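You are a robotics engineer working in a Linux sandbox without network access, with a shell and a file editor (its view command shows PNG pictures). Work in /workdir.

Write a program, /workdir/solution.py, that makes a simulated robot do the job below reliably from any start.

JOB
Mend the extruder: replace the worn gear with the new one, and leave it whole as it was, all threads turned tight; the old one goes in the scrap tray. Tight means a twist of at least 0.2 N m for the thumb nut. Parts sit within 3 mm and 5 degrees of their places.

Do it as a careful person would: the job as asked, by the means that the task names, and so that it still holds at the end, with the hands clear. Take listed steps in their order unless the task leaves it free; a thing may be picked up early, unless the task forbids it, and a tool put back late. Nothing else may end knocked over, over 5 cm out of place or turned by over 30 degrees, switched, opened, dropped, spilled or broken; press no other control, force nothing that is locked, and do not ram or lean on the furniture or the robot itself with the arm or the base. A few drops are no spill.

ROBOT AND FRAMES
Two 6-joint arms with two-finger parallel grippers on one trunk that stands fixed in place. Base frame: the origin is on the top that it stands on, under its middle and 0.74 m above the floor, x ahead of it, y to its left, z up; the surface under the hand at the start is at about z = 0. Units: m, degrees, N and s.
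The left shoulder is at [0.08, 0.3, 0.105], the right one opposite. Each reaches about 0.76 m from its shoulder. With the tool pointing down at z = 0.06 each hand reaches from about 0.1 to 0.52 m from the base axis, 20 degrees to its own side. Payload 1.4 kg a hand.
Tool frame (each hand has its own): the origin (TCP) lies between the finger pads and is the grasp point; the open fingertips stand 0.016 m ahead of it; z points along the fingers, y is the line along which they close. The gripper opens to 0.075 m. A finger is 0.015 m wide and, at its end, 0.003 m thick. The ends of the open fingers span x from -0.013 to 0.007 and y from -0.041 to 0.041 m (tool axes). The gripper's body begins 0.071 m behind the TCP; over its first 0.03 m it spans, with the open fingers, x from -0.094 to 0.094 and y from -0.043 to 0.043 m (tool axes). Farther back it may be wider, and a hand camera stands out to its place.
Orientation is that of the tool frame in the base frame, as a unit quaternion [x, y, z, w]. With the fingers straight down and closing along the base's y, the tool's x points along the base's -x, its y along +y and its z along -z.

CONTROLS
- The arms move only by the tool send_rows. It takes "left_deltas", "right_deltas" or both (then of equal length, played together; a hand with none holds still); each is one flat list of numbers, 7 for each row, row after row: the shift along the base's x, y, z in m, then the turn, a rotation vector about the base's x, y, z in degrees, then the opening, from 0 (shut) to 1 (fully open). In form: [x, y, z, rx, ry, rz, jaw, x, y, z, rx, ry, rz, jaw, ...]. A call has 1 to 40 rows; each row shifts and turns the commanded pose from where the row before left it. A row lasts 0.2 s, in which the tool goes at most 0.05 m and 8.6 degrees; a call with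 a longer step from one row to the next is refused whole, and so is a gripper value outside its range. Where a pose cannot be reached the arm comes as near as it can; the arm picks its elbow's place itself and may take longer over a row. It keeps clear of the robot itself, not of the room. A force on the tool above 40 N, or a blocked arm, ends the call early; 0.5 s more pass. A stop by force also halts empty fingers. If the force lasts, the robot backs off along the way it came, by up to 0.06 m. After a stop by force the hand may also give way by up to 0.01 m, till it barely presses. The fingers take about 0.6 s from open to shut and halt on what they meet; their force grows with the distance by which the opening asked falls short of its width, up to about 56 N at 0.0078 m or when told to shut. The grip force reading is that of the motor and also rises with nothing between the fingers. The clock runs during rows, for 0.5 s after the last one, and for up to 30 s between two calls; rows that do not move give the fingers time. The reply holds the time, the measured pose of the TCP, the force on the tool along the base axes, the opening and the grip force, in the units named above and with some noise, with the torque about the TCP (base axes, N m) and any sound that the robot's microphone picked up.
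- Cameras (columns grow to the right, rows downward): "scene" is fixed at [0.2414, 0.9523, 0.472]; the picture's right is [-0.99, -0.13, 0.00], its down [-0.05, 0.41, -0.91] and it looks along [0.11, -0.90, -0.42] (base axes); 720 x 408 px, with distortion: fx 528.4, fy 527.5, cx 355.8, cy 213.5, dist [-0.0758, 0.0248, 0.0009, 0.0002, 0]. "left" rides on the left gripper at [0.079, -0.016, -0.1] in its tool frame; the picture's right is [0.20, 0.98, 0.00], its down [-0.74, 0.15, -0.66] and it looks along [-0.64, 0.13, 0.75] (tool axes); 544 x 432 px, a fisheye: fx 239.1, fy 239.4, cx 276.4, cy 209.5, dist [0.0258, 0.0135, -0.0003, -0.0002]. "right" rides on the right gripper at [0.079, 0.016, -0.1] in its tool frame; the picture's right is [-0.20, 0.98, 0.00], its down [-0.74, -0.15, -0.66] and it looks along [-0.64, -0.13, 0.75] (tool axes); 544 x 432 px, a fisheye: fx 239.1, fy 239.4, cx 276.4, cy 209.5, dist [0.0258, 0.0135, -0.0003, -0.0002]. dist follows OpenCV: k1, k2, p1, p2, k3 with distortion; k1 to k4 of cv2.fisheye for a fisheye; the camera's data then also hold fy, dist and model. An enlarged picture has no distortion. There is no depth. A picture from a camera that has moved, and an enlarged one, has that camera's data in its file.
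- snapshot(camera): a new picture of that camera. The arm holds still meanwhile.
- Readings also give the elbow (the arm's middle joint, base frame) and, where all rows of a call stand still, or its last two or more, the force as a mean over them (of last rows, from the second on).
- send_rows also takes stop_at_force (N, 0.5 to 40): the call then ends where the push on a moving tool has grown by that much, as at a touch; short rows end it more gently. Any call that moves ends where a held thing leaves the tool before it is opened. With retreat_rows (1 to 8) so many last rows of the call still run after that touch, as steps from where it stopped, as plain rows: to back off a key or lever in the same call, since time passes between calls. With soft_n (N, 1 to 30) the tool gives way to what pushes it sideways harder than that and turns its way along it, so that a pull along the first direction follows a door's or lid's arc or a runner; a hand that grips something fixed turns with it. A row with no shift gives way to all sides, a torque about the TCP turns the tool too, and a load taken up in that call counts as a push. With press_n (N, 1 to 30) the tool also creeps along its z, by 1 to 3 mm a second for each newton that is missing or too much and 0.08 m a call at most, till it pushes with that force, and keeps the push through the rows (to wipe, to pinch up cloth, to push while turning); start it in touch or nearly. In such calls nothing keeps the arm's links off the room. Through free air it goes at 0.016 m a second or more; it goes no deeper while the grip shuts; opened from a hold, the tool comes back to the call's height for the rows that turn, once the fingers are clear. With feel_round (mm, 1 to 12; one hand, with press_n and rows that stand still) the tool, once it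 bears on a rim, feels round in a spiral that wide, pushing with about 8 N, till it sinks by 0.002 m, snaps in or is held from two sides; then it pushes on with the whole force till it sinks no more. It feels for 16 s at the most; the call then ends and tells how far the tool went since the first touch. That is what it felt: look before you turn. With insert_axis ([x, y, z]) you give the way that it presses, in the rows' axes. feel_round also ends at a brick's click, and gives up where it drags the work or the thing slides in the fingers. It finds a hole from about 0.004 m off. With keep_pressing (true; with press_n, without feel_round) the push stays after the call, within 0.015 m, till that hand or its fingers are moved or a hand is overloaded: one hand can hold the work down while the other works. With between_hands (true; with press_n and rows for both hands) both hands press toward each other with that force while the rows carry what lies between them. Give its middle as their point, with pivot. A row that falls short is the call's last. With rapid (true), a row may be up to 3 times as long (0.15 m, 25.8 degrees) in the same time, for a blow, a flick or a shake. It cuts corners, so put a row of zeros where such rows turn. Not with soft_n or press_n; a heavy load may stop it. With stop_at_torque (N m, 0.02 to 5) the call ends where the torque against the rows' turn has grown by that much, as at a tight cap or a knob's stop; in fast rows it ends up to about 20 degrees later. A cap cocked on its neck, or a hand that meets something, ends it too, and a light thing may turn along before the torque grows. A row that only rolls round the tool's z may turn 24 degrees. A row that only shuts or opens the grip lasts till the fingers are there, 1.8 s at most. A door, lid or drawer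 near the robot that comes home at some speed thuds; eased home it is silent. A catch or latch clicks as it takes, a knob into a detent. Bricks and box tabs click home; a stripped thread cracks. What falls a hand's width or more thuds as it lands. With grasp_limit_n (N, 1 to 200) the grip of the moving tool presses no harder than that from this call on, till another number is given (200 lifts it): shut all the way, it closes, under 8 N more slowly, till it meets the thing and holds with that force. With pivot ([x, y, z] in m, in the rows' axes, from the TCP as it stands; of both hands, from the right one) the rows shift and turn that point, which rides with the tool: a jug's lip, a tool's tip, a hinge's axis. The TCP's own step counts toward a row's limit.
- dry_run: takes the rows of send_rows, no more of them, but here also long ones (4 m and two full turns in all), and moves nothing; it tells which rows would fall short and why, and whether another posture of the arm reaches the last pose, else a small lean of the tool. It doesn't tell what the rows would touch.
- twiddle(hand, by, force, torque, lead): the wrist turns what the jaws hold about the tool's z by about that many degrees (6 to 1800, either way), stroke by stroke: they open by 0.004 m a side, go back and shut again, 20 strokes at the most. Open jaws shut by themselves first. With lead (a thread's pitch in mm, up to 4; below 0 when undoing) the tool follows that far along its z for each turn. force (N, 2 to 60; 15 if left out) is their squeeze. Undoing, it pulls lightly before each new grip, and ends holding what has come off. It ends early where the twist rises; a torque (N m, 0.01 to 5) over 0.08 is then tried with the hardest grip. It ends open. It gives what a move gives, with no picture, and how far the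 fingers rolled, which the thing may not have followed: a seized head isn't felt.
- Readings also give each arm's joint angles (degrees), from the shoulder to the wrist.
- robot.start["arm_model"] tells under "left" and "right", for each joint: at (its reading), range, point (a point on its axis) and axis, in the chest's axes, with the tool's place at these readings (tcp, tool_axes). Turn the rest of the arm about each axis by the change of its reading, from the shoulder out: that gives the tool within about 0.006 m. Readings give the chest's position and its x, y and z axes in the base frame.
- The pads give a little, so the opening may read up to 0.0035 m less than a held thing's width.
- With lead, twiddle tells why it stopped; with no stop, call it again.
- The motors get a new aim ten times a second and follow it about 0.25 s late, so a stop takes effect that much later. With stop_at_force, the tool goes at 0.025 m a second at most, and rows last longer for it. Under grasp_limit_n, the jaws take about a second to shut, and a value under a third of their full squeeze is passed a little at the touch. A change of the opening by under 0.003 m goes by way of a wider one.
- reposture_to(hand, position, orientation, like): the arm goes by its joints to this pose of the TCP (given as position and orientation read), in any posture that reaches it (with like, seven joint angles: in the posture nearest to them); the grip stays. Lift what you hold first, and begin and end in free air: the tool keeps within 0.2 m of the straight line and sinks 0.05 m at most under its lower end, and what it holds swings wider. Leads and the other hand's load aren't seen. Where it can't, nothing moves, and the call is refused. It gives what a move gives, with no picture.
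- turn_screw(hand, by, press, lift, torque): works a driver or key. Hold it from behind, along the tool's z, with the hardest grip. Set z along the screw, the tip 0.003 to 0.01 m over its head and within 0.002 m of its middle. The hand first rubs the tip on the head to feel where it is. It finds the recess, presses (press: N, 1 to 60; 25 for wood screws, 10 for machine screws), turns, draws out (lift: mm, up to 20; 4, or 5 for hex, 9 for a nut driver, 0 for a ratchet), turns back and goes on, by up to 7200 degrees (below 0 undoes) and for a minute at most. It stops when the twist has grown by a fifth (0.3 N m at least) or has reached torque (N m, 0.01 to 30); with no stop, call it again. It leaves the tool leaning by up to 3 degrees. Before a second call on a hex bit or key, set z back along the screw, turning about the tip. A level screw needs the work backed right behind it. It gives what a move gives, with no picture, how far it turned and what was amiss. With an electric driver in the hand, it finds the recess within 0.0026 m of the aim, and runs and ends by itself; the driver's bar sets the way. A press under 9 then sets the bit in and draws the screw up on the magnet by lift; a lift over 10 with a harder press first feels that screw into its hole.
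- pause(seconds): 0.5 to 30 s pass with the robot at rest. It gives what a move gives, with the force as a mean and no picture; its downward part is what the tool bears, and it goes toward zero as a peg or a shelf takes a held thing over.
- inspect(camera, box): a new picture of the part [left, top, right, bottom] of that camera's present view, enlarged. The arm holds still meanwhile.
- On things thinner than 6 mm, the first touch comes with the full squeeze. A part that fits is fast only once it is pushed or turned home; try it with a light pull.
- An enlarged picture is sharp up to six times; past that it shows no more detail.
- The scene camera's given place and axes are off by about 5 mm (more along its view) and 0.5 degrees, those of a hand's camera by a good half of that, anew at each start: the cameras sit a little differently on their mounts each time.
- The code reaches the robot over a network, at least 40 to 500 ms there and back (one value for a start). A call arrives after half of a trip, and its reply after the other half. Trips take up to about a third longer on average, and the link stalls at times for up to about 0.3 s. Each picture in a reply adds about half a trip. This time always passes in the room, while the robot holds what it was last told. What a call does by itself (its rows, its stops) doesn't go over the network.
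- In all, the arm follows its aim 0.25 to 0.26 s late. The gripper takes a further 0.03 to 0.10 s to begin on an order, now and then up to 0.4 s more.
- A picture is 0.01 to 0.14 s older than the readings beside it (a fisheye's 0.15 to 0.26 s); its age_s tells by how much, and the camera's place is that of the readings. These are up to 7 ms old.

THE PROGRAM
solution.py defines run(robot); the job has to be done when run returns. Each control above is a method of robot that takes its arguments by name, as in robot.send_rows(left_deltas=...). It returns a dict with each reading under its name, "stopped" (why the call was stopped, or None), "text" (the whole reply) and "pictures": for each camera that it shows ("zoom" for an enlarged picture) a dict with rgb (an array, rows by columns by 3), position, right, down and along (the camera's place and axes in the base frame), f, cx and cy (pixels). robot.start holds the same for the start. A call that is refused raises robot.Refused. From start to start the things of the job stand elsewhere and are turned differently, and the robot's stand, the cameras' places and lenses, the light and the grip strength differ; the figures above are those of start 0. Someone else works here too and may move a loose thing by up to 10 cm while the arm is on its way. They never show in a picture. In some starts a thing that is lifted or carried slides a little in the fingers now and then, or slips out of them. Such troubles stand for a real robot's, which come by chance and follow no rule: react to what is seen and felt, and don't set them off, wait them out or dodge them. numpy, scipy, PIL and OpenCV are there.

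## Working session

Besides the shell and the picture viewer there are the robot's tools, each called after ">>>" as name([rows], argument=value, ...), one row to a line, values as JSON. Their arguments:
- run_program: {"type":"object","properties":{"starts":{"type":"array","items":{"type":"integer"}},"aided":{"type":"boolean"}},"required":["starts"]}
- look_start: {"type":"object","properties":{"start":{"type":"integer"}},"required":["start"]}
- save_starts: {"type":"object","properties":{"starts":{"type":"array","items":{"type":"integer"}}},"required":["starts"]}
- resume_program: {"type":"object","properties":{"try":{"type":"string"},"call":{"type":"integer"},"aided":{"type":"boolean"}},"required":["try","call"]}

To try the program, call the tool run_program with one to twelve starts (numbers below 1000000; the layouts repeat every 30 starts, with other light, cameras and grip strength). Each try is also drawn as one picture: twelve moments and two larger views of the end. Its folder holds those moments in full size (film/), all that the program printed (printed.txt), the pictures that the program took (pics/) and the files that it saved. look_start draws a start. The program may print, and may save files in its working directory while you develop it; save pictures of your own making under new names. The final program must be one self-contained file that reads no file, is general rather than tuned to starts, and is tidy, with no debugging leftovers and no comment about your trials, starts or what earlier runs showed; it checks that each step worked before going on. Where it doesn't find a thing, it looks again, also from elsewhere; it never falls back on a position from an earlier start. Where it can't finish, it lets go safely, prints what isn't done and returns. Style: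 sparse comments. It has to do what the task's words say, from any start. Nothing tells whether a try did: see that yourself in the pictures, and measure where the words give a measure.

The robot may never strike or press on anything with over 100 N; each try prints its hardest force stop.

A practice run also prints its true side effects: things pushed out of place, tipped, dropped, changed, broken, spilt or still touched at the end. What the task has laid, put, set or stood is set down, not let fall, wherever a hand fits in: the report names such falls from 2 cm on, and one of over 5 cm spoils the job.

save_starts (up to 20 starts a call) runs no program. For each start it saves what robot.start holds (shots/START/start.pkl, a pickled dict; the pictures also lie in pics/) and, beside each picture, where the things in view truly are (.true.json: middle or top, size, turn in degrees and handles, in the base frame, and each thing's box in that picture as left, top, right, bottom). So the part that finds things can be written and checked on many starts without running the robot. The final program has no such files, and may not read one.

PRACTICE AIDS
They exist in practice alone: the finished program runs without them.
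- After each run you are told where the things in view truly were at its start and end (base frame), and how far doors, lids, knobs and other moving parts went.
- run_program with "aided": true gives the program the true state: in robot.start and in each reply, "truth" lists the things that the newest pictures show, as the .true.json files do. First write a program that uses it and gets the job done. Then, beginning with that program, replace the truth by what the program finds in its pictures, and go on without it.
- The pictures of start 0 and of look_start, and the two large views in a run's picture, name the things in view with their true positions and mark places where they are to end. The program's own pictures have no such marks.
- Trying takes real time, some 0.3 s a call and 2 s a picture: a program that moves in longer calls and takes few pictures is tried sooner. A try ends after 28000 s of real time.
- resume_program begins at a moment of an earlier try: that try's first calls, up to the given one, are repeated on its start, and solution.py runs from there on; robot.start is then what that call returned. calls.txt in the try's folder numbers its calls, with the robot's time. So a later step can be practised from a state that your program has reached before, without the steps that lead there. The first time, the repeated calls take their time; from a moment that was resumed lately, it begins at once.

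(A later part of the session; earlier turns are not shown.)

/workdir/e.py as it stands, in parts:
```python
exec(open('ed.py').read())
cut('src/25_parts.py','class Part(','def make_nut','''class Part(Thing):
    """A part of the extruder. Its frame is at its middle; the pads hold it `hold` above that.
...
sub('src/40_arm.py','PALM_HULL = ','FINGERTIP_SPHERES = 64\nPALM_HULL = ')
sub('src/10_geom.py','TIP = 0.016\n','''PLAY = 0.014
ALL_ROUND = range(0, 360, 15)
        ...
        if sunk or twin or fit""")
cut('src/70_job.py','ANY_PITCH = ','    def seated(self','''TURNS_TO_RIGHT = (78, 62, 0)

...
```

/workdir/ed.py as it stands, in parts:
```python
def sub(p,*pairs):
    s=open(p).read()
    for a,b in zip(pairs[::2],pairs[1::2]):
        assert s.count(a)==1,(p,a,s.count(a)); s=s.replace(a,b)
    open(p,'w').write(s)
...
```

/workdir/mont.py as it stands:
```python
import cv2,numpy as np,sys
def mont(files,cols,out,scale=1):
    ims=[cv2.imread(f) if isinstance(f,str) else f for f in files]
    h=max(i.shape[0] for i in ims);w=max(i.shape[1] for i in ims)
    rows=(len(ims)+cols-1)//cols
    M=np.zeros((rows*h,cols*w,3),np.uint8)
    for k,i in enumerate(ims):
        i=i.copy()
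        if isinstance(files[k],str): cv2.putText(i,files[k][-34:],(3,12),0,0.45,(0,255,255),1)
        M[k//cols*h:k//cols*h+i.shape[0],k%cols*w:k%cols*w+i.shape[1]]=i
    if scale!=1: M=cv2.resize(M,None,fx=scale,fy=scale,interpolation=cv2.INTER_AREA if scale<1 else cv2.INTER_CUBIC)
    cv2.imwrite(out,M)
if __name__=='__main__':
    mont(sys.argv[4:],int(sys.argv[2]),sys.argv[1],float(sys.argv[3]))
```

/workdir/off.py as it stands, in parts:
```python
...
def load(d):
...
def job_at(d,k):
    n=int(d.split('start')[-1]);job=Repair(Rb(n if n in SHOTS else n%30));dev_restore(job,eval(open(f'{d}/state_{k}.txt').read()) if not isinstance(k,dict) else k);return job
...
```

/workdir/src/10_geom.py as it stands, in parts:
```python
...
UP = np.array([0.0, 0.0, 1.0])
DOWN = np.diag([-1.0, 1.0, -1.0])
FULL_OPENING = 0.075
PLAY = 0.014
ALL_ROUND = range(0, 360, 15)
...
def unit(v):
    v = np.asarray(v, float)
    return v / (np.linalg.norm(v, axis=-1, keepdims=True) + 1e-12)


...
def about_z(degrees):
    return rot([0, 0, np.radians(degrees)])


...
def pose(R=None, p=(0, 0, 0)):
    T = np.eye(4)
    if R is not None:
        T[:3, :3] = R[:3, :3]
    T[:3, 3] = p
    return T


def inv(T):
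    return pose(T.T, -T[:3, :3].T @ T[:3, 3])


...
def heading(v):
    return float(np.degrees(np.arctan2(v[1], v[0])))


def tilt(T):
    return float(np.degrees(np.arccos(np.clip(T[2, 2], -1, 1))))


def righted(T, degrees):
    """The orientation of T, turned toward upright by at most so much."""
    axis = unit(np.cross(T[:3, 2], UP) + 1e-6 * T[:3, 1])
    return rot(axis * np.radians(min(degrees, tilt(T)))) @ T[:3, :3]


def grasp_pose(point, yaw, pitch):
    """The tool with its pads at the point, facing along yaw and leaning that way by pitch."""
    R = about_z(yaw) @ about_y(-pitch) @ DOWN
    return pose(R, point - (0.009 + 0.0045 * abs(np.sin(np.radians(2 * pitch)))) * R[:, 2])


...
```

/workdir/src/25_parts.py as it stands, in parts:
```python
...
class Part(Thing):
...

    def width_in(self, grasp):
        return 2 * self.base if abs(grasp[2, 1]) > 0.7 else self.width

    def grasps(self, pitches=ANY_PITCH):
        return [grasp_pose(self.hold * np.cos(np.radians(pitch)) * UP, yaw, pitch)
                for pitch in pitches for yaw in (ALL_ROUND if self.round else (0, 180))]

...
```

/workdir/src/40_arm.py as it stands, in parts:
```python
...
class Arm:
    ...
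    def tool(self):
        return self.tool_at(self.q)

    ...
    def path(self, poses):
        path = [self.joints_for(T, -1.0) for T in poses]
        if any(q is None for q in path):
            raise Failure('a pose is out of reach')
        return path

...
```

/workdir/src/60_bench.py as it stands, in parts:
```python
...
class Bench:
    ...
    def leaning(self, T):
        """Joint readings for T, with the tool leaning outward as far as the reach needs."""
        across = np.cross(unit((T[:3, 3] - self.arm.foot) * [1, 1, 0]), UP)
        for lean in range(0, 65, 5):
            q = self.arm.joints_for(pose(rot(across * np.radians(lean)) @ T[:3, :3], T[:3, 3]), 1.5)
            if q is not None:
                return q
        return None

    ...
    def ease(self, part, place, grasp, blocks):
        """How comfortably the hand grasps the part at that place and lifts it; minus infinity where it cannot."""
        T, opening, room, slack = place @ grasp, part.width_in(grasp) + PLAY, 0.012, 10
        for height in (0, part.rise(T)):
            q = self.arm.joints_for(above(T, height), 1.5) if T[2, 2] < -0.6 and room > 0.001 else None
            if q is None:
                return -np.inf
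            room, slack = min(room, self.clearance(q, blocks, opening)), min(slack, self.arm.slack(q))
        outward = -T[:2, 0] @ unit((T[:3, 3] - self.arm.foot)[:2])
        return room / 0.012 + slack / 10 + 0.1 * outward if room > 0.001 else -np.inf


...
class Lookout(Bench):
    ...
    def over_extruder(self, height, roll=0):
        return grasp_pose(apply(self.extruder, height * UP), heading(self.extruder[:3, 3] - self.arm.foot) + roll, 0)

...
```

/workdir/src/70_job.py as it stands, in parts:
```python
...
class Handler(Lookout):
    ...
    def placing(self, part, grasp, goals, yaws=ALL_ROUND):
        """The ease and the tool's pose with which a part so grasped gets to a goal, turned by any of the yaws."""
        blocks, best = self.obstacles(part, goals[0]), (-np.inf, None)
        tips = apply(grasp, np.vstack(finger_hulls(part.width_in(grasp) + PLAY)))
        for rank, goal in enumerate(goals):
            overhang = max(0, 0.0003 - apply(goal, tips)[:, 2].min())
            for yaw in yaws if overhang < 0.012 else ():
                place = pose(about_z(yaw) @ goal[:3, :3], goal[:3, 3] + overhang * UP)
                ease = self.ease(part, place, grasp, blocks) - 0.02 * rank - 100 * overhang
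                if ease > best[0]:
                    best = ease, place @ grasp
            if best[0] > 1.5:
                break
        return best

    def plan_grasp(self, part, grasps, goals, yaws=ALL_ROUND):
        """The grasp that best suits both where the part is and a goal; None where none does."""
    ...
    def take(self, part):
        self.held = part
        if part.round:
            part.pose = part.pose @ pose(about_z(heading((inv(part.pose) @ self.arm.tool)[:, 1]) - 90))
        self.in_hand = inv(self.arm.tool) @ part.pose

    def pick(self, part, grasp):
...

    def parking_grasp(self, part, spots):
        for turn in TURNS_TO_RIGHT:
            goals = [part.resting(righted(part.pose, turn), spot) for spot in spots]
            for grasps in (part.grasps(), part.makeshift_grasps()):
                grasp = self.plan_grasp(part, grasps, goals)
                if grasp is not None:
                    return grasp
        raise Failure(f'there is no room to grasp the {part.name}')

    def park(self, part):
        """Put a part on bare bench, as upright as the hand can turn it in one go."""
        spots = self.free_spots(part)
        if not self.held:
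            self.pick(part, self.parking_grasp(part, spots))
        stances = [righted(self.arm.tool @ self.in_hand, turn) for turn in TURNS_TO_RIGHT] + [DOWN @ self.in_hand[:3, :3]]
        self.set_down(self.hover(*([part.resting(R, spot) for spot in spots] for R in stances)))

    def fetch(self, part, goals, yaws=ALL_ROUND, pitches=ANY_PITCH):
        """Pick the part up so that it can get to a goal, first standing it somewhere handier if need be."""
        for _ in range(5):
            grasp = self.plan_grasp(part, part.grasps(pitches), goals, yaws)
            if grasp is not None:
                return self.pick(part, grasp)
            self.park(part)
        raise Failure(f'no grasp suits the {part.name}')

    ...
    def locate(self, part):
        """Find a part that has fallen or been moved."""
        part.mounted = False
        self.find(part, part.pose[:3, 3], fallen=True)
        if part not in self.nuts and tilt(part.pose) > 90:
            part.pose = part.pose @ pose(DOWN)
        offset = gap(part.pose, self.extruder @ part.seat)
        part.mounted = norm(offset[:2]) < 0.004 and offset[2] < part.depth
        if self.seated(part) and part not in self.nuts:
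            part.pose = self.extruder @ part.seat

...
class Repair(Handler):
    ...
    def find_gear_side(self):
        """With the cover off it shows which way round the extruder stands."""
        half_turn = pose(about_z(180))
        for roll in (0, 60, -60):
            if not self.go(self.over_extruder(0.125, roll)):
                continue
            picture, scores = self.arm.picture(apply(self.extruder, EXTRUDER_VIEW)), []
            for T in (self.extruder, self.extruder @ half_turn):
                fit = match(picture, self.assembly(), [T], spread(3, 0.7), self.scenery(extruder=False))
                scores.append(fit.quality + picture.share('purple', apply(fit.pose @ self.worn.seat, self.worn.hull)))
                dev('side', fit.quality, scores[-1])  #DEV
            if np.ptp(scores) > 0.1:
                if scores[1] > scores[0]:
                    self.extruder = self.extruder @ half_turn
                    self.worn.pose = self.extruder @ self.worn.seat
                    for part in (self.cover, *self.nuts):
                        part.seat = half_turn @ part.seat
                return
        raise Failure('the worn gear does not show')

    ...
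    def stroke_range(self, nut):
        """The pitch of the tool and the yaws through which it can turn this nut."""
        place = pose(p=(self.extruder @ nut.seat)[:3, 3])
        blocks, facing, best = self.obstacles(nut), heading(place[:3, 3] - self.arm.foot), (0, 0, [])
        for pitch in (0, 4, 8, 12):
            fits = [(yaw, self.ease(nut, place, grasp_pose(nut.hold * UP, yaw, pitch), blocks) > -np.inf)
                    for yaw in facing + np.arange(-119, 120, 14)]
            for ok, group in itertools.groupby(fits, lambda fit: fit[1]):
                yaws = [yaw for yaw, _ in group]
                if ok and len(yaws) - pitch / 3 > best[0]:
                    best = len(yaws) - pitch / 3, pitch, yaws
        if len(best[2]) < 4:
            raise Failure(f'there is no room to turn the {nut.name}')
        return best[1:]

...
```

```bash
cd /workdir && cat src/40_arm.py; cat t20.py; cat ex8.py; cat build.sh
```

```text
# ---------------------------------------------------------------- one arm

MOVING_JOINTS = [0, 1, 3, 4, 5, 6]
FINGERTIP_SPHERES = 64
PALM_HULL = corners((-0.1, -0.06, -0.12), (0.012, 0.06, -0.058))


class Arm:
    """Kinematics, a running estimate of how the true hand differs from its readings, and moves."""

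    def __init__(self, robot, side):
        self.robot, self.side = robot, side
        start = robot.start
        model = start['arm_model'][side]
        chest = pose(np.array(start['chest axes']).T, start['chest position'])
        self.zero = np.radians(np.array(model['at'])[MOVING_JOINTS])
        self.limits = np.radians(np.array(model['range'])[MOVING_JOINTS])
        # With the elbow straighter than this, the joints' friction reads as a large force.
        self.limits[2, 0] = np.radians(36)
        self.points = apply(chest, np.array(model['point'])[MOVING_JOINTS])
        self.axes = unit(np.array(model['axis'])[MOVING_JOINTS] @ chest[:3, :3].T)
        self.home = chest @ pose(Rotation.from_matrix(np.array(model['tool_axes']).T).as_matrix(), model['tcp'])
        self.foot = self.points[0] * [1, 1, 0]
        # Errors: of the arm as a whole (about the anchor), of each joint's zero, and of the tool.
        self.errors = np.zeros(18)
        self.doubt = np.diag(np.r_[spread(20, (1, 1, 3)), np.radians([1, 1, 1, 3, 2, 3]), spread(1.5, 0.4)] ** 2)
        self.anchor = self.home[:3, 3]
        self.note(start)
        self.aim, self.jaw = self.reading, self.width
        self.camera = Camera(robot, side)
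        self.mount = inv(self.reading) @ self.camera.lens.pose

    def chain(self, q):
        T, points, axes = np.eye(4), [], []
        for point, axis, angle in zip(self.points, self.axes, q - self.zero):
            points.append(T[:3, :3] @ point + T[:3, 3])
            axes.append(T[:3, :3] @ axis)
            R = rot(axis * angle)
            T = T @ pose(R, point - R @ point)
        return T @ self.home, np.array(points), np.array(axes)

    def inverse(self, T, q):
        for _ in range(25):
            here, points, axes = self.chain(q)
            miss = gap(T, here)
            if np.abs(miss).max() < 1e-5:
                return (q + np.pi) % (2 * np.pi) - np.pi
            J = np.r_[np.cross(axes, here[:3, 3] - points).T, axes.T]
            step = np.linalg.solve(J.T @ J + 1e-6 * np.eye(6), J.T @ miss)
            q = q + step * min(1, 0.6 / np.abs(step).max())
        return None

    def tool_at(self, q, errors=None):
        e = self.errors if errors is None else errors
        return twist(e[:6], self.anchor) @ self.chain(q + e[6:12])[0] @ twist(e[12:])

    def joints_for(self, T, slack=1.0):
        """Joint readings that bring the true tool to T, or None where they come within slack degrees of an end."""
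        e = self.errors
        seed = self.zero.copy()
        seed[0] += np.radians(heading(T[:3, 3] - self.foot) - heading(self.home[:3, 3] - self.foot)) * self.axes[0, 2]
        q = self.inverse(inv(twist(e[:6], self.anchor)) @ T @ inv(twist(e[12:])), seed)
        return None if q is None or self.slack(q - e[6:12]) < slack else q - e[6:12]

    def slack(self, q):
        return float(np.degrees(min((q - self.limits[:, 0]).min(), (self.limits[:, 1] - q).min())))

    @property
    def tool(self):
        return self.tool_at(self.q)

    def learn(self, fit, T):
        """Update the errors from the hand camera's fit of a body that stands at T."""
        in_hand = inv(self.tool) @ fit.pose
        self.doubt[:6, :6] += np.diag(spread(0.25, 0.06) ** 2)
        noise = np.linalg.inv(0.3 * fit.information + np.diag(spread(30, 20) ** -2.0)) + np.diag(spread(0.1, 0.1) ** 2)
        e = self.errors

        def miss(errors):
            return gap(inv(T) @ self.tool_at(self.q, errors) @ in_hand, np.eye(4))

        for _ in range(3):
            r = miss(e)
            H = np.stack([(miss(e + d) - r) / 1e-5 for d in 1e-5 * np.eye(18)], 1)
            gain = self.doubt @ H.T @ np.linalg.inv(H @ self.doubt @ H.T + noise)
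            e = self.errors - gain @ (r + H @ (self.errors - e))
        dev('learn', fmt(miss(self.errors)), '->', fmt(miss(e)), 'sd', fmt(np.sqrt(np.diag(noise))))  #DEV
        self.errors, self.doubt = e, self.doubt - gain @ H @ self.doubt

    def note(self, reply):
        side = self.side
        self.reading = pose(Rotation.from_quat(reply[side + '_orientation']).as_matrix(), reply[side + '_position'])
        rounded = np.radians(np.array(reply[side + '_joint angles'])[MOVING_JOINTS])
        exact = self.inverse(self.reading, rounded)
        self.q = rounded if exact is None else (rounded + 2 * exact) / 3
        self.width = reply[side + '_grip_width']
        self.force = np.array(reply[side + '_contact_force'])
        self.moment = np.array(reply[side + '_moment'])
        self.stopped = reply['stopped']

    def follow(self, path, speed=0.03, turn=8.0, rest=1, **options):
        """Go through a path of joint readings and openings, by at most speed (m) and turn (degrees) a row."""
        rows, aim = [], self.aim
        for item in [*path, *[None] * rest]:
            goal = aim
            if isinstance(item, np.ndarray):
                goal = self.chain(item)[0]
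            elif item is not None:
                self.jaw = item
            way = gap(goal, aim)
            for left in range(int(max(norm(way[:3]) / speed, np.degrees(norm(way[3:])) / turn)) + 1, 0, -1):
                # Rows are rounded here, so that no rounding adds up unseen.
                step = gap(goal, aim) / left
                shift, degrees = step[:3].round(4), np.degrees(step[3:]).round(1)
                aim = twist(np.r_[shift, np.radians(degrees)], aim[:3, 3]) @ aim
                rows.append([*shift.tolist(), *degrees.tolist(), min(1.0, self.jaw / FULL_OPENING)])
        if turn > 8.5:
            options['rapid'] = True
        for i in range(0, len(rows), 40):
            deltas = [v for row in rows[i:i + 40] for v in row]
            self.note(self.robot.send_rows(**{self.side + '_deltas': deltas}, **options))
            if self.stopped:
                dev('stopped:', self.stopped)  #DEV
                self.aim = self.reading
                if any(name.startswith('stop_at') for name in options):
                    return False
                raise Failure(f'the arm was stopped ({self.stopped})')
        self.aim = aim
        return True

    def path(self, poses):
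        path = [self.joints_for(T, -1.0) for T in poses]
        if any(q is None for q in path):
            raise Failure('a pose is out of reach')
        return path

    def line(self, T, speed=0.01, **options):
        """Move the true tool straight to T."""
        here = self.tool
        step = gap(T, here)
        n = int(max(norm(step[:3]) / 0.02, norm(step[3:]) / 0.12)) + 1
        return self.follow(self.path(twist(step * (k + 1) / n, here[:3, 3]) @ here for k in range(n)), speed, **options)

    def steer(self, T, heights):
        """Come down over T by way of these heights, making up for the joints' friction at each."""
        for height in heights:
            self.aim = twist(0.7 * gap(self.reading, self.aim), self.aim[:3, 3]) @ self.aim
            self.line(above(T, height))
            dev('steer', fmt(gap(self.tool, above(T, height))), self.force)  #DEV

    def lower(self, T, start, end, step=0.0025):
        """Go down from start to end above T in short steps; tell whether something bore the tool on the way."""
        free, lag = self.force[2], self.tool[2, 3] - T[2, 3] - start
        for height in np.linspace(start, end, 2 + int((start - end) / step - 0.01))[1:]:
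            self.line(above(T, height))
            dev('lower', f'{height * 1000:.1f}', fmt(gap(self.tool, above(T, height))), self.force)  #DEV
            if (self.tool[2, 3] - T[2, 3] - height - lag) / 0.003 + (self.force[2] - free) / 16 > 1:
                return True
        return False

    def wiggle(self, radius):
        """Stir the tool round where it is told to be."""
        centre = self.aim
        goals = [shifted(centre, radius * step) for step in (*circle(8), circle(8)[0], np.zeros(3))]
        self.follow([self.inverse(goal, self.q) for goal in goals])

    def grip(self, width, **options):
        self.follow([width], **options)

    def spheres(self, q, width):
        """Centres and radii that outline the fingers, hand, camera, wrist and forearm."""
        tips = [(x, s * (width * 500 + y), z, 0.5)
                for z, back, thick in ((16, -8, 2.5), (11, -14, 3.3), (6, -20, 4), (0, -27, 5), (-13, -42, 8),
                                       (-30, -62, 14), (-50, -94, 22))
                for x in (back, (2 * back + 7) / 3, (back + 14) / 3, 7) for y in (0, thick) for s in (-1, 1)]
        palm = [(x, y, -75, 22) for x in (-80, -45, -5) for y in (-40, 0, 40)]
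        hand = np.array(tips + palm + [(-45, 0, z, 35) for z in (-110, -140, -170, -200)] + [(35, 0, -118, 22)]) * 1e-3
        hand = np.vstack([hand, [*apply(self.mount, (0, 0, -0.008)), 0.022]])
        joints = apply(twist(self.errors[:6], self.anchor), self.chain(q + self.errors[6:12])[1])
        limb = np.vstack([np.linspace(joints[2], joints[3], 5), joints[4]])
        return np.vstack([apply(self.tool_at(q), hand[:, :3]), limb]), np.r_[hand[:, 3], np.full(len(limb), 0.045)]

    def links(self):
        """Convex pieces that hold the arm as it stands, from its foot plate out."""
        tool, joints = self.tool, self.chain(self.q)[1]
        bend = joints[2] + 0.06 * unit(joints[2] - joints[1])
        limbs = [self.foot, joints[1]], joints[1:3], [bend, *joints[2:4]], [*joints[3:], apply(tool, (-0.045, 0, -0.11))]
        hand = [PALM_HULL, corners((0, -0.035, -0.13), (0.105, 0.035, -0.09))]
        return [self.foot + corners((-0.036, -0.1, 0), (0.036, 0.1, 0.008)), *(capsule(ends, 0.047) for ends in limbs),
                *(apply(tool, hull) for hull in hand + finger_hulls(self.width))]

    def picture(self, points=None):
        """A picture from the hand, with the fingers masked."""
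        tool = self.tool
        picture = self.camera.picture(tool @ self.mount, points)
        for hull in [PALM_HULL, *finger_hulls(self.width)]:
            picture.hidden |= picture.silhouette(apply(tool, hull), 2 + 0.0007 * picture.scale(tool[:3, 3]))
        return picture

    def find_fingers(self):
        """Correct the camera's place on the hand by where it sees the fingertips."""
        tool = self.tool
        picture = self.picture(apply(tool, corners((0, -0.05, -0.02), (0.01, 0.05, 0.03))))
        picture.hidden[:] = 0
        fit = match(picture, fingers(self.width), [tool], spread(9, 0.05))
        dev_draw(fit, 'fingers')  #DEV
        if fit.quality < 0.7:
            return False
        self.mount = inv(fit.pose) @ picture.pose
        return True


exec(open('off.py').read())
dev=lambda *a:0
rng=np.random.default_rng(int(sys.argv[1]));import collections
C=collections.Counter()
runs=[d for d in sorted(glob.glob('runs/015_*')) if os.path.exists(d+'/state_7.txt')]
for trial in range(int(sys.argv[2])):
    d=runs[rng.integers(len(runs))];k=int(rng.choice([4,5,6,7]));job=job_at(d,k)
    part={4:job.new,5:job.cover,6:job.nuts[0],7:job.nuts[1]}[k]
    blocks=job.obstacles(part)
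    t0=int(rng.choice({4:[0,90,90],5:[0],6:[0,90,180],7:[0,90,180]}[k]))
    pts=np.vstack([part.hull,*[(part.hull+np.roll(part.hull,j,0))/2 for j in range(1,8)],*[(3*part.hull+np.roll(part.hull,j,0))/4 for j in range(1,8)]])
    while 1:
        off=rng.uniform(-1,1,2)*([.11,.07] if part.round else [.15,.1])
        z=.0051 if abs(off[0])<.05 and abs(off[1])<.035 else 0
        part.pose=part.resting(about_z(rng.uniform(0,360))@about_y(t0+rng.normal()*.5),apply(job.extruder,[*off,z]))
        if min(b.distance(apply(part.pose,pts)).min() for b in blocks)>0: break
    p0=part.pose;seat=[job.extruder@part.seat];t=time.time();hist=[]
    pitches=[Strokes(job,part).pitch] if k>5 else (0,8,15,25,-15)
    try:
        for n in range(5):
            if job.plan_grasp(part,part.grasps(pitches),seat,ALL_ROUND if part.round else [0]) is not None: res=n;break
            spots=job.free_spots(part);g=job.parking_grasp(part,spots)
            for R in [righted(part.pose,a) for a in TURNS_TO_RIGHT]:
                T=job.placing(part,g,[part.resting(R,s) for s in spots])[1]
                if T is not None: break
            P=T@inv(g);a=tilt(P);to=0 if a<(45 if k<6 else 40) else 90 if a<112 else 180
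            part.pose=part.resting(righted(P,a-to),P[:3,3]*[1,1,0]);hist.append(round(a))
        else: res='loop'
    except Failure as e: res='none'
    C[(part.name.split()[-1],t0,res)]+=1
    if isinstance(res,str) or res>3: print(d[9:],part.name,t0,(off*1000).round(),round(heading((inv(job.extruder)@p0)[:,0 if t0!=90 else 2])),res,hist,f'{time.time()-t:.0f}s',flush=True)
print(sorted(C.items(),key=str))
_P, _MAX, _WHICH = 0.35, 3, None
_travel = Bench.travel
_rng, _drops = [], []
def _dropping_travel(self, T):
    arm = self.arm; r = arm.robot
    if not _rng: _rng.append(np.random.default_rng(int(abs(self.extruder[:2, 3].sum()) * 1e7)))
    if not self.held or len(_drops) >= _MAX or _rng[0].random() > _P or norm((T - arm.tool)[:2, 3]) < 0.05 or (_WHICH and _WHICH not in self.held.name):
        return _travel(self, T)
    send = r.__getattr__('send_rows'); key = arm.side + '_deltas'
    def fake(**kw):
        del r.__dict__['send_rows']
        rows = np.array(kw[key]).reshape(-1, 7); k = int(_rng[0].integers(0, max(1, len(rows) - 4)))
        rows = rows[:k + 4]; rows[k:, 6] = (self.held.width + 0.012) / 0.075
        rows = np.vstack([rows, [[0] * 6 + [rows[-1, 6]]] * 2])[:40]
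        aim = arm.aim
        for d in rows: aim = twist(np.r_[d[:3], np.radians(d[3:6])], aim[:3, 3]) @ aim
        send(**{key: rows.ravel().tolist()})
        o = dict(send(**{key: [0.0] * 7})); arm.note(o); g = gap(arm.reading, aim)
        send(**{key: [*g[:3], *np.degrees(g[3:]), 0.0]})
        _drops.append(0); dev('DROP', self.held.name, np.round(arm.tool[:3, 3], 3))
        o['stopped'] = 'test drop of the ' + self.held.name
        return o
    r.__dict__['send_rows'] = fake
    try:
        return _travel(self, T)
    finally:
        r.__dict__.pop('send_rows', None)
Bench.travel = _dropping_travel
#!/bin/bash
cat src/*.py dev_head.py "$@" devlog.py > solution.py; python3 -m py_compile solution.py; date
```

```bash
cd /workdir && cat off.py; cat devlog.py | head -150; cat dev_head.py
```

```text
import os
os.environ['OMP_NUM_THREADS']=os.environ['OPENBLAS_NUM_THREADS']='1'
import glob,pickle,json,time,sys
for f in sorted(glob.glob('/workdir/src/*.py'))+['/workdir/dev_head.py']: exec(compile(open(f).read(),f,'exec'))
from mont import mont
np.set_printoptions(precision=2,suppress=True,linewidth=170)
def load(d):
    log=pickle.load(open(d+'/log.pkl','rb'));files=[f for f in sorted(glob.glob(d+'/pics/*.png'),key=lambda f:int(f.split('/')[-1].split('_')[0])) if '/000_' not in f]
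    n=sum(1 for _,_,o in log[1:] if o.get('pictures'));files=files[-n:]
    out={};last=log[0][2];k=0
    for i,(name,kw,o) in enumerate(log):
        if i==0: continue
        if 'left_position' in o: last=o
        if o.get('pictures'):
            p=dict(list(o['pictures'].values())[0]);p['file']=files[k];p['camera']=kw['camera'];p['last']=last;p['call']=i
            out[int(files[k].split('/')[-1].split('_')[0])]=p;k+=1
    return log,out
def pic(p):
    return Picture({**p,'rgb':cv2.imread(p['file'])[...,::-1].copy()})
def mask(picture,tool,width):
    margin = 2 + 0.0007 * picture.scale(tool[:3, 3])
    for hull in finger_hulls(width): picture.hidden |= picture.silhouette(apply(tool, hull), margin)
def overlay(fit,gamma=1,k=1):
    seen,good=fit.debug;i=0;ims=[]
    for p,P,n,found,sc,w in seen:
        im=(255*np.clip(p.rgb[...,::-1]/255,0,1)**gamma).astype(np.uint8).copy()
        im=cv2.resize(im,None,fx=k,fy=k,interpolation=cv2.INTER_CUBIC)
        for u in p.pixels(apply(fit.pose,P)):
            cv2.circle(im,tuple(int(x) for x in np.round(((u+.5)*k-.5)*16)),14,(0,255,0) if good[i] else (0,0,255),-1,cv2.LINE_AA,4);i+=1
        cv2.putText(im,f'{fit.quality:.2f} {fit.count}',(5,35),0,.6,(255,255,255),1);ims.append(im)
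    return ims
def sheet(name,ims,cols=3,s=1):
    h=max(i.shape[0] for i in ims);w=max(i.shape[1] for i in ims);rows=-(-len(ims)//cols)
    o=np.zeros((rows*h,cols*w,3),np.uint8)
    for k,i in enumerate(ims):
        if i.ndim==2: i=np.dstack([i]*3)
        o[k//cols*h:k//cols*h+i.shape[0],k%cols*w:k%cols*w+i.shape[1]]=i
    cv2.imwrite('/workdir/v/'+name,cv2.resize(o,None,fx=s,fy=s,interpolation=cv2.INTER_AREA),[1,90])
def bundle(items,model,par,free,widths=(6,4,3,3,3),w0=1.):
    """items: [picture, T, sigma]"""
    import builtins
    par=dict(par)
    for width in widths:
        H=np.eye(len(free))*w0;b=np.zeros(len(free));rs=[]
        for it in items:
            p,T,sig=it[:3];ex=it[3:]
            S=model(par,*ex)
            P,uv,n,tones=visible_outline(p,S,T,());q,sc=nearest_edges(p,uv,n,tones,width)
            res=lambda T,P:((p.pixels(apply(T,P))-q)*n).sum(1)
            r=res(T,P);eye=apply(inv(T),p.pose[:3,3])
            allp=lambda S:np.concatenate([s.outline(eye)[0] for s in S if s.tone])
            A0=allp(S);idx=np.linalg.norm(P[:,None]-A0[None],axis=2).argmin(1)
            B=[]
            for k in free:
                for d in(.003,-.003):
                    A1=allp(model({**par,k:par[k]+d},*ex))
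                    if len(A1)==len(A0): break
                B.append((res(T,A1[idx])-r)/d if len(A1)==len(A0) else r*0)
            B=np.stack(B,1);A=np.stack([(res(T@twist(e*1e-5),P)-r)/1e-5 for e in np.eye(6)],1)
            w=np.sqrt(sc/(1+(r/(width*.35))**2)**2)*(np.abs(B).max(1)<80)
            A=np.vstack([A*w[:,None],np.diag(1/sig)]);B=np.vstack([B*w[:,None],np.zeros((6,len(free)))]);wr=np.r_[w*r,np.zeros(6)]
            G=np.linalg.lstsq(A,np.c_[B,wr],rcond=None)[0];Bp=B-A@G[:,:-1]
            H+=Bp.T@Bp;b+=Bp.T@wr;rs.append(r[sc>.3]);it.append(G)
        d=-np.linalg.solve(H,b)
        for it in items:
            G=it.pop();it[1]=it[1]@twist(-G@np.r_[d,1])
        for k,x in zip(free,d): par[k]+=x
    print(np.median(np.abs(np.concatenate(rs))),{k:round(float(par[k]),2) for k in free})
    return par
def show(p,S,T,gamma=1,k=1):
    f=Fit(p,S,T,spread(.0001,.0001),3);return overlay(f,gamma,k)[0]
class Rb:
    def __init__(s,n):
        s.start=pickle.load(open(f'/workdir/shots/{n}/start.pkl','rb'));s.T={};s.zooms=0
        for f in glob.glob(f'/workdir/shots/{n%30}/pics/*.true.json')+glob.glob(f'/workdir/shots/{n}/pics/*.true.json'):
            d=json.load(open(f))
            for t in (d if isinstance(d,list) else d.get('things',[])):
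                c=t.get('centre',t.get('middle'))
                if c: s.T[t['name']]=pose(about_z(t.get('yaw',t.get('turn'))),c[:2]+[0])
    def snapshot(s,camera): return {'pictures':{camera:s.start['pictures'][camera]}}
    def inspect(s,camera,box):
        d=s.start['pictures'][camera];p=Picture(d);W,H=(720,411) if camera=='scene' else (544,544);s.zooms+=1
        r=p.rays([(x,y) for x in np.linspace(box[0],box[2],3) for y in np.linspace(box[1],box[3],3)])@p.pose[:3,:3];xy=np.clip(r[:,:2]/np.maximum(r[:,2:],.1),-3,3)
        lo,hi=xy.min(0),xy.max(0);f=min(W/(hi-lo)[0],H/(hi-lo)[1]);c=np.array([W,H])/2-f*(lo+hi)/2
        u,v=np.meshgrid(np.arange(W),np.arange(H));uv=p.pixels(apply(p.pose,np.dstack([(u-c[0])/f,(v-c[1])/f,np.ones(u.shape)])))
        rgb=cv2.remap(np.asarray(d['rgb']),uv.astype(np.float32),None,cv2.INTER_CUBIC)
        return {'pictures':{'zoom':dict(rgb=rgb,f=f,cx=c[0],cy=c[1],**{k:d[k] for k in('position','right','down','along')})}}
SHOTS=sorted(int(d.split('/')[-1]) for d in glob.glob('/workdir/shots/*'))
def job_at(d,k):
    n=int(d.split('start')[-1]);job=Repair(Rb(n if n in SHOTS else n%30));dev_restore(job,eval(open(f'{d}/state_{k}.txt').read()) if not isinstance(k,dict) else k);return job
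def eye_of(job,p):
    """the stored picture p as the program saw it"""
    for a in job.arms: a.note(p['last'])
    data={**p,'rgb':cv2.imread(p['file'])[...,::-1].copy()}
    r=job.arm.robot;r.snapshot=lambda camera:{'pictures':{camera:data}};r.inspect=lambda camera,box:{'pictures':{'zoom':data}}
    return job.overview if p['camera']=='scene' else job.arms[p['camera']=='right'].picture

import pickle as _pk, time as _tm
class _Logged:
    def __init__(self, robot):
        self._r = robot; self.start = robot.start; self.Refused = robot.Refused
        if 'left' not in self.start['pictures']:
            self.start['pictures'] = {c: robot.snapshot(camera=c)['pictures'][c] for c in ('scene', 'left', 'right')}
        self._log = [('start', {}, self._slim(robot.start))]
    def _slim(self, o):
        o = dict(o)
        if o.get('pictures'):
            o['pictures'] = {k: {a: b for a, b in p.items() if a != 'rgb'} for k, p in o['pictures'].items()}
        return o
    def __getattr__(self, name):
        if name.startswith('__'): raise AttributeError(name)
        f = getattr(self._r, name)
        def g(**kw):
            o = f(**kw)
            self._log.append((name, kw, self._slim(o)))
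            return o
        return g
    def _save(self):
        _pk.dump(self._log, open('log.pkl', 'wb'))
_run = run
def run(robot):
    r = _Logged(robot); _R.append(r)
    try:
        _run(r)
    finally:
        r._save()
_FITS = []
def fmt(g):
    return '[' + ' '.join(f'{v:.2f}' for v in np.r_[g[:3] * 1000, np.degrees(g[3:])]) + ']'
def dev(*a):
    if not _R: return print(*a)
    with open('dev.txt', 'a') as f: print(f'[{len(_R[0]._log)-1}]', *a, file=f)
_R = []
def dev_fit(fit):
    pass
def dev_draw(fit, name):
    if not hasattr(fit, 'debug'): return
    seen, good = fit.debug; k = 0; ims = []
    for p, P, n, found, sc, w in seen:
        im = np.clip(p.rgb[..., ::-1], 0, 255).astype(np.uint8).copy()
        for u in p.pixels(apply(fit.pose, P)):
            cv2.circle(im, tuple(int(x) for x in np.round(u * 16)), 14, (0, 255, 0) if good[k] else (0, 0, 255), -1, cv2.LINE_AA, 4); k += 1
        cv2.drawContours(im, cv2.findContours(p.hidden, cv2.RETR_LIST, cv2.CHAIN_APPROX_SIMPLE)[0], -1, (255, 255, 0), 1)
        cv2.putText(im, f'{fit.quality:.2f} {fit.count}', (5, 35), 0, 0.6, (255, 255, 255), 1)
        _FITS.append(0)
        cv2.imwrite(f'f{len(_FITS):03d}_{len(_R[0]._log)-1 if _R else 0}_{name}.jpg', im)
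def dev_truth(job, part, T):
    tr = _R[0]._log[-1][2].get('truth')
    if not tr: return
    key = 'nut' if 'nut' in part.name else part.name
    c = [t for t in tr if key in t['name'] and 'centre' in t]
    if not c: return dev('  no truth')
    t = min(c, key=lambda t: norm(t['centre'] - T[:3, 3]))
    dev('  truth', part.name, 'est-true', np.round((T[:3, 3] - t['centre']) * 1000, 1), 'tilt', round(tilt(T), 1), t['tilt'])
def dev_state(job, tag):
    if not _R: return
    L = lambda x: None if x is None else np.asarray(x).tolist()
    a = job.arm
    open(f'state_{tag}.txt', 'w').write(repr(dict(side=a.side, arm={k: L(getattr(a, k)) for k in ('errors', 'doubt', 'anchor', 'aim', 'mount', 'zero', 'points', 'axes', 'home')}, jaw=float(a.jaw),
                job={k: L(getattr(job, k)) for k in ('extruder', 'camera_pose', 'in_hand')}, held=job.held and job.things.index(job.held),
                parts=[(L(p.pose), bool(p.mounted), L(getattr(p, 'seat', None))) for p in job.things], call=len(_R[0]._log) - 1)))
    dev('STATE', tag)
def dev_restore(job, d):
    A = lambda x: None if x is None else np.array(x)
    job.arm = a = job.arms[d['side'] == 'right']
    for k, v in d['arm'].items(): setattr(a, k, A(v))
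    a.jaw = d['jaw']
    for k, v in d['job'].items(): setattr(job, k, A(v))
    job.held = None if d['held'] is None else job.things[d['held']]
    for p, (T, m, s) in zip(job.things, d['parts']): p.pose, p.mounted, p.seat = A(T), m, A(s)
```

```bash
cd /workdir && python3 -c "
import pickle,numpy as np
s=pickle.load(open('shots/0/start.pkl','rb'))
m=s['arm_model']['left']
for k,v in m.items(): print(k,np.round(v,3).tolist())
"
```

```text
at [0.28, 24.88, 0.0, 72.67, 82.61, 89.84, 0.4]
range [[-148.0, 173.0], [-88.0, 118.0], [0.0, 0.0], [2.0, 175.0], [-88.0, 88.0], [2.0, 178.0], [-118.0, 118.0]]
point [[0.06, 0.3, -0.041], [0.08, 0.3, 0.0], [0.08, 0.3, 0.0], [0.191, 0.299, 0.24], [0.442, 0.298, 0.267], [0.481, 0.298, 0.193], [0.442, 0.298, 0.158]]
axis [[0.0, 0.0, -1.0], [0.005, 1.0, 0.0], [0.0, 0.0, 0.0], [0.005, 1.0, 0.0], [0.005, 1.0, 0.0], [1.0, -0.005, -0.003], [0.003, 0.003, 1.0]]
  File "<string>", line 5, in <module>
    for k,v in m.items(): print(k,np.round(v,3).tolist())
                                  ~~~~~~~~^^^^^
    return _wrapfunc(a, 'round', decimals=decimals, out=out)
    return _wrapit(obj, method, *args, **kwds)
    result = getattr(arr, method)(*args, **kwds)
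numpy._core._exceptions._UFuncOutputCastingError: Cannot cast ufunc 'multiply' output from dtype('float64') to dtype('bool') with casting rule 'same_kind'
```

```bash
cd /workdir && cat > t21.py <<'E'
exec(open('off.py').read())
dev=lambda *a:0
runs=[d for d in sorted(glob.glob('runs/015_*')) if os.path.exists(d+'/state_7.txt')]
print(runs)
job=job_at(runs[0],4);part=job.new;arm=job.arm
print(np.degrees(arm.errors[6:12]))
for r in (.18,.22,.26,.3,.34,.38,.42,.46,.5):
    out=[]
    for f in (0,30,45,60,75,90,105,120):
        place=pose(p=arm.foot+(r,0,.0125))
        ok=[p for p in range(-75,76,3) if job.ease(part,place,grasp_pose(np.zeros(3),f,p),[])>-np.inf]
        out.append(f'{f}:{min(ok)}..{max(ok)}' if ok else f'{f}:-')
    print(r,*[o.ljust(13) for o in out])
E
python3 t21.py
```

```text
['runs/015_start0', 'runs/015_start1', 'runs/015_start12', 'runs/015_start17', 'runs/015_start19', 'runs/015_start21', 'runs/015_start24', 'runs/015_start25', 'runs/015_start27', 'runs/015_start28', 'runs/015_start9']
[ 0.18 -0.49 -0.91 -2.44  0.35 -0.98]Traceback (most recent call last):
  File "/workdir/t21.py", line 11, in <module>
    ok=[p for p in range(-75,76,3) if job.ease(part,place,grasp_pose(np.zeros(3),f,p),[])>-np.inf]
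                                      ~~~~~~~~^^^^^^^^^^^^^^^^^^^^^^^^^^^^^^^^^^^^^^^^^^^
  File "/workdir/src/60_bench.py", line 111, in ease
    room, slack = min(room, self.clearance(q, blocks, opening)), min(slack, self.arm.slack(q))
                            ~~~~~~~~~~~~~~^^^^^^^^^^^^^^^^^^^^
  File "/workdir/src/60_bench.py", line 43, in clearance
    return min(heights.min(), *((block.distance(centres) - radii).min() for block in blocks))
TypeError: 'numpy.float64' object is not iterable
```

```bash
cd /workdir && sed -i 's/,p),\[\])/,p),B)/; s/^print(np.degrees/B=job.obstacles()[:5];print(np.degrees/' t21.py && python3 t21.py
```

```text
['runs/015_start0', 'runs/015_start1', 'runs/015_start12', 'runs/015_start17', 'runs/015_start19', 'runs/015_start21', 'runs/015_start24', 'runs/015_start25', 'runs/015_start27', 'runs/015_start28', 'runs/015_start9']
[ 0.18 -0.49 -0.91 -2.44  0.35 -0.98]
0.18 0:-27..0      30:-30..42    45:-33..51    60:-39..51    75:-39..48    90:-39..36    105:-39..24   120:-39..6   
0.22 0:-24..24     30:-27..51    45:-30..51    60:-36..51    75:-39..51    90:-39..39    105:-39..24   120:-39..6   
0.26 0:-18..51     30:-21..51    45:-24..51    60:-33..51    75:-39..51    90:-39..42    105:-39..27   120:-39..6   
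0.3 0:-12..51     30:-15..51    45:-18..51    60:-27..51    75:-39..51    90:-39..45    105:-39..27   120:-39..3   
0.34 0:-9..51      30:-9..51     45:-12..51    60:-18..51    75:-30..51    90:-39..48    105:-39..27   120:-39..3   
0.38 0:-3..51      30:-3..51     45:-6..51     60:-12..51    75:-21..51    90:-39..45    105:-39..27   120:-39..3   
0.42 0:3..51       30:3..51      45:0..51      60:0..51      75:-9..51     90:-33..36    105:-39..15   120:-39..0   
0.46 0:9..51       30:9..51      45:9..51      60:9..51      75:12..51     90:-          105:-39..0    120:-39..0   
0.5 0:18..51      30:21..51     45:24..51     60:27..51     75:-          90:-          105:-         120:-39..-9  
```

```bash
cd /workdir && cp -r src src_016 && cat > /tmp/p.py <<'E'
exec(open('ed.py').read())
sub('src/10_geom.py','''    """The orientation of T, turned toward upright by at most so much."""
    axis = unit(np.cross(T[:3, 2], UP) + 1e-6 * T[:3, 1])''','''    """The orientation of T, turned toward upright by at most so much; from upside down, about its y."""
    axis = unit(np.cross(T[:3, 2], UP) + (tilt(T) > 160) * T[:3, 1])''',
'''DOWN = np.diag([-1.0, 1.0, -1.0])
''','''DOWN = np.diag([-1.0, 1.0, -1.0])
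HALF_TURN = np.diag([-1.0, -1.0, 1.0, 1.0])
''')
sub('src/25_parts.py','''    def width_in(self, grasp):''','''    def align(self, direction):
        """Turn a round part's frame about its axis, so that its y comes nearest to that direction."""
        if self.round:
            self.pose = self.pose @ pose(about_z(heading(direction @ self.pose[:3, :3]) - 90))

    def width_in(self, grasp):''')
sub('src/40_arm.py','''    def slack(self, q):''','''    def outward(self, T):
        return unit((T[:3, 3] - self.foot) * [1, 1, 0])

    def slack(self, q):''',
'''heading(T[:3, 3] - self.foot) - heading(self.home[:3, 3] - self.foot))''','''heading(self.outward(T)) - heading(self.outward(self.home)))''')
sub('src/60_bench.py','''np.cross(unit((T[:3, 3] - self.arm.foot) * [1, 1, 0]), UP)''','''np.cross(self.arm.outward(T), UP)''',
'''        outward = -T[:2, 0] @ unit((T[:3, 3] - self.arm.foot)[:2])
        return room / 0.012 + slack / 10 + 0.1 * outward if room > 0.001 else -np.inf''','''        return room / 0.012 + slack / 10 - 0.1 * T[:3, 0] @ self.arm.outward(T) if room > 0.001 else -np.inf''',
'''heading(self.extruder[:3, 3] - self.arm.foot) + roll''','''heading(self.arm.outward(self.extruder)) + roll''')
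sub('src/70_job.py','''                ease = self.ease(part, place, grasp, blocks) - 0.02 * rank - 100 * overhang
''','''                # A part that lies with its top away from the arm cannot be righted.
                averted = max(0, place[:3, 2] @ self.arm.outward(place))
                ease = self.ease(part, place, grasp, blocks) - 0.02 * rank - 100 * overhang - averted
''',
'''        self.held = part
        if part.round:
            part.pose = part.pose @ pose(about_z(heading((inv(part.pose) @ self.arm.tool)[:, 1]) - 90))
        self.in_hand = inv(self.arm.tool) @ part.pose
''','''        part.align(self.arm.tool[:3, 1])
        self.held, self.in_hand = part, inv(self.arm.tool) @ part.pose
''',
'''    def parking_grasp(self, part, spots):
''','''    def parking_grasp(self, part, spots):
        part.align(np.cross(UP, self.arm.outward(part.pose) - 3 * part.pose[:3, 2]))
''',
'''        for _ in range(5):
            grasp = self.plan_grasp(part, part.grasps(pitches), goals, yaws)
            if grasp is not None:
                return self.pick(part, grasp)
            self.park(part)
''','''        for tried in range(12):
            grasp = self.plan_grasp(part, part.grasps(pitches), goals, yaws)
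            if grasp is not None:
                return self.pick(part, grasp)
            part.pose = part.pose @ HALF_TURN
            if tried % 2:
                self.park(part)
''',
'''        if part not in self.nuts and tilt(part.pose) > 90:
''','''        if part not in self.nuts and part.pose[:3, 2] @ (UP - 0.3 * self.arm.outward(part.pose)) < 0:
''',
'''        half_turn = pose(about_z(180))
''','',
'''heading(place[:3, 3] - self.arm.foot), (0, 0, [])''','''heading(self.arm.outward(place)), (0, 0, [])''')
s=open('src/70_job.py').read().replace('half_turn','HALF_TURN');open('src/70_job.py','w').write(s)
sub('t20.py','''            if job.plan_grasp(part,part.grasps(pitches),seat,ALL_ROUND if part.round else [0]) is not None: res=n;break
''','''            if part not in job.nuts and part.pose[:3, 2] @ (UP - 0.3 * job.arm.outward(part.pose)) < 0: part.pose=part.pose@pose(DOWN)
            if job.plan_grasp(part,part.grasps(pitches),seat,ALL_ROUND if part.round else [0,180]) is not None: res=n;break
''')
E
python3 /tmp/p.py; (timeout 550 python3 t20.py 1 50 > o1.txt 2>&1 &  timeout 550 python3 t20.py 2 50 > o2.txt 2>&1; wait); cat o1.txt o2.txt
```

```text
start21 first thumb nut 180 [-78.  63.] -22 loop [118, 102, 90, 12, 0] 41s
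start9 cover 0 [144.  92.] -54 none [] 9s
start19 first thumb nut 180 [-31.  62.] 157 none [] 14s
[(('cover', 0, 'none'), 1), (('cover', 0, 0), 12), (('cover', 0, 1), 1), (('gear', 0, 0), 2), (('gear', 90, 1), 5), (('gear', 90, 2), 3), (('nut', 0, 0), 9), (('nut', 0, 1), 1), (('nut', 180, 'loop'), 1), (('nut', 180, 'none'), 1), (('nut', 180, 2), 5), (('nut', 180, 3), 2), (('nut', 90, 1), 5), (('nut', 90, 2), 2)]
start21 cover 0 [-146.   79.] 30 none [] 5s
[(('cover', 0, 'none'), 1), (('cover', 0, 0), 18), (('gear', 0, 0), 3), (('gear', 90, 1), 5), (('gear', 90, 2), 2), (('nut', 0, 0), 3), (('nut', 0, 1), 1), (('nut', 180, 2), 2), (('nut', 180, 3), 1), (('nut', 90, 1), 8), (('nut', 90, 2), 6)]
```

```bash
cd /workdir && ./build.sh ex8.py
```

```text
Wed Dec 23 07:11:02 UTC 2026
```

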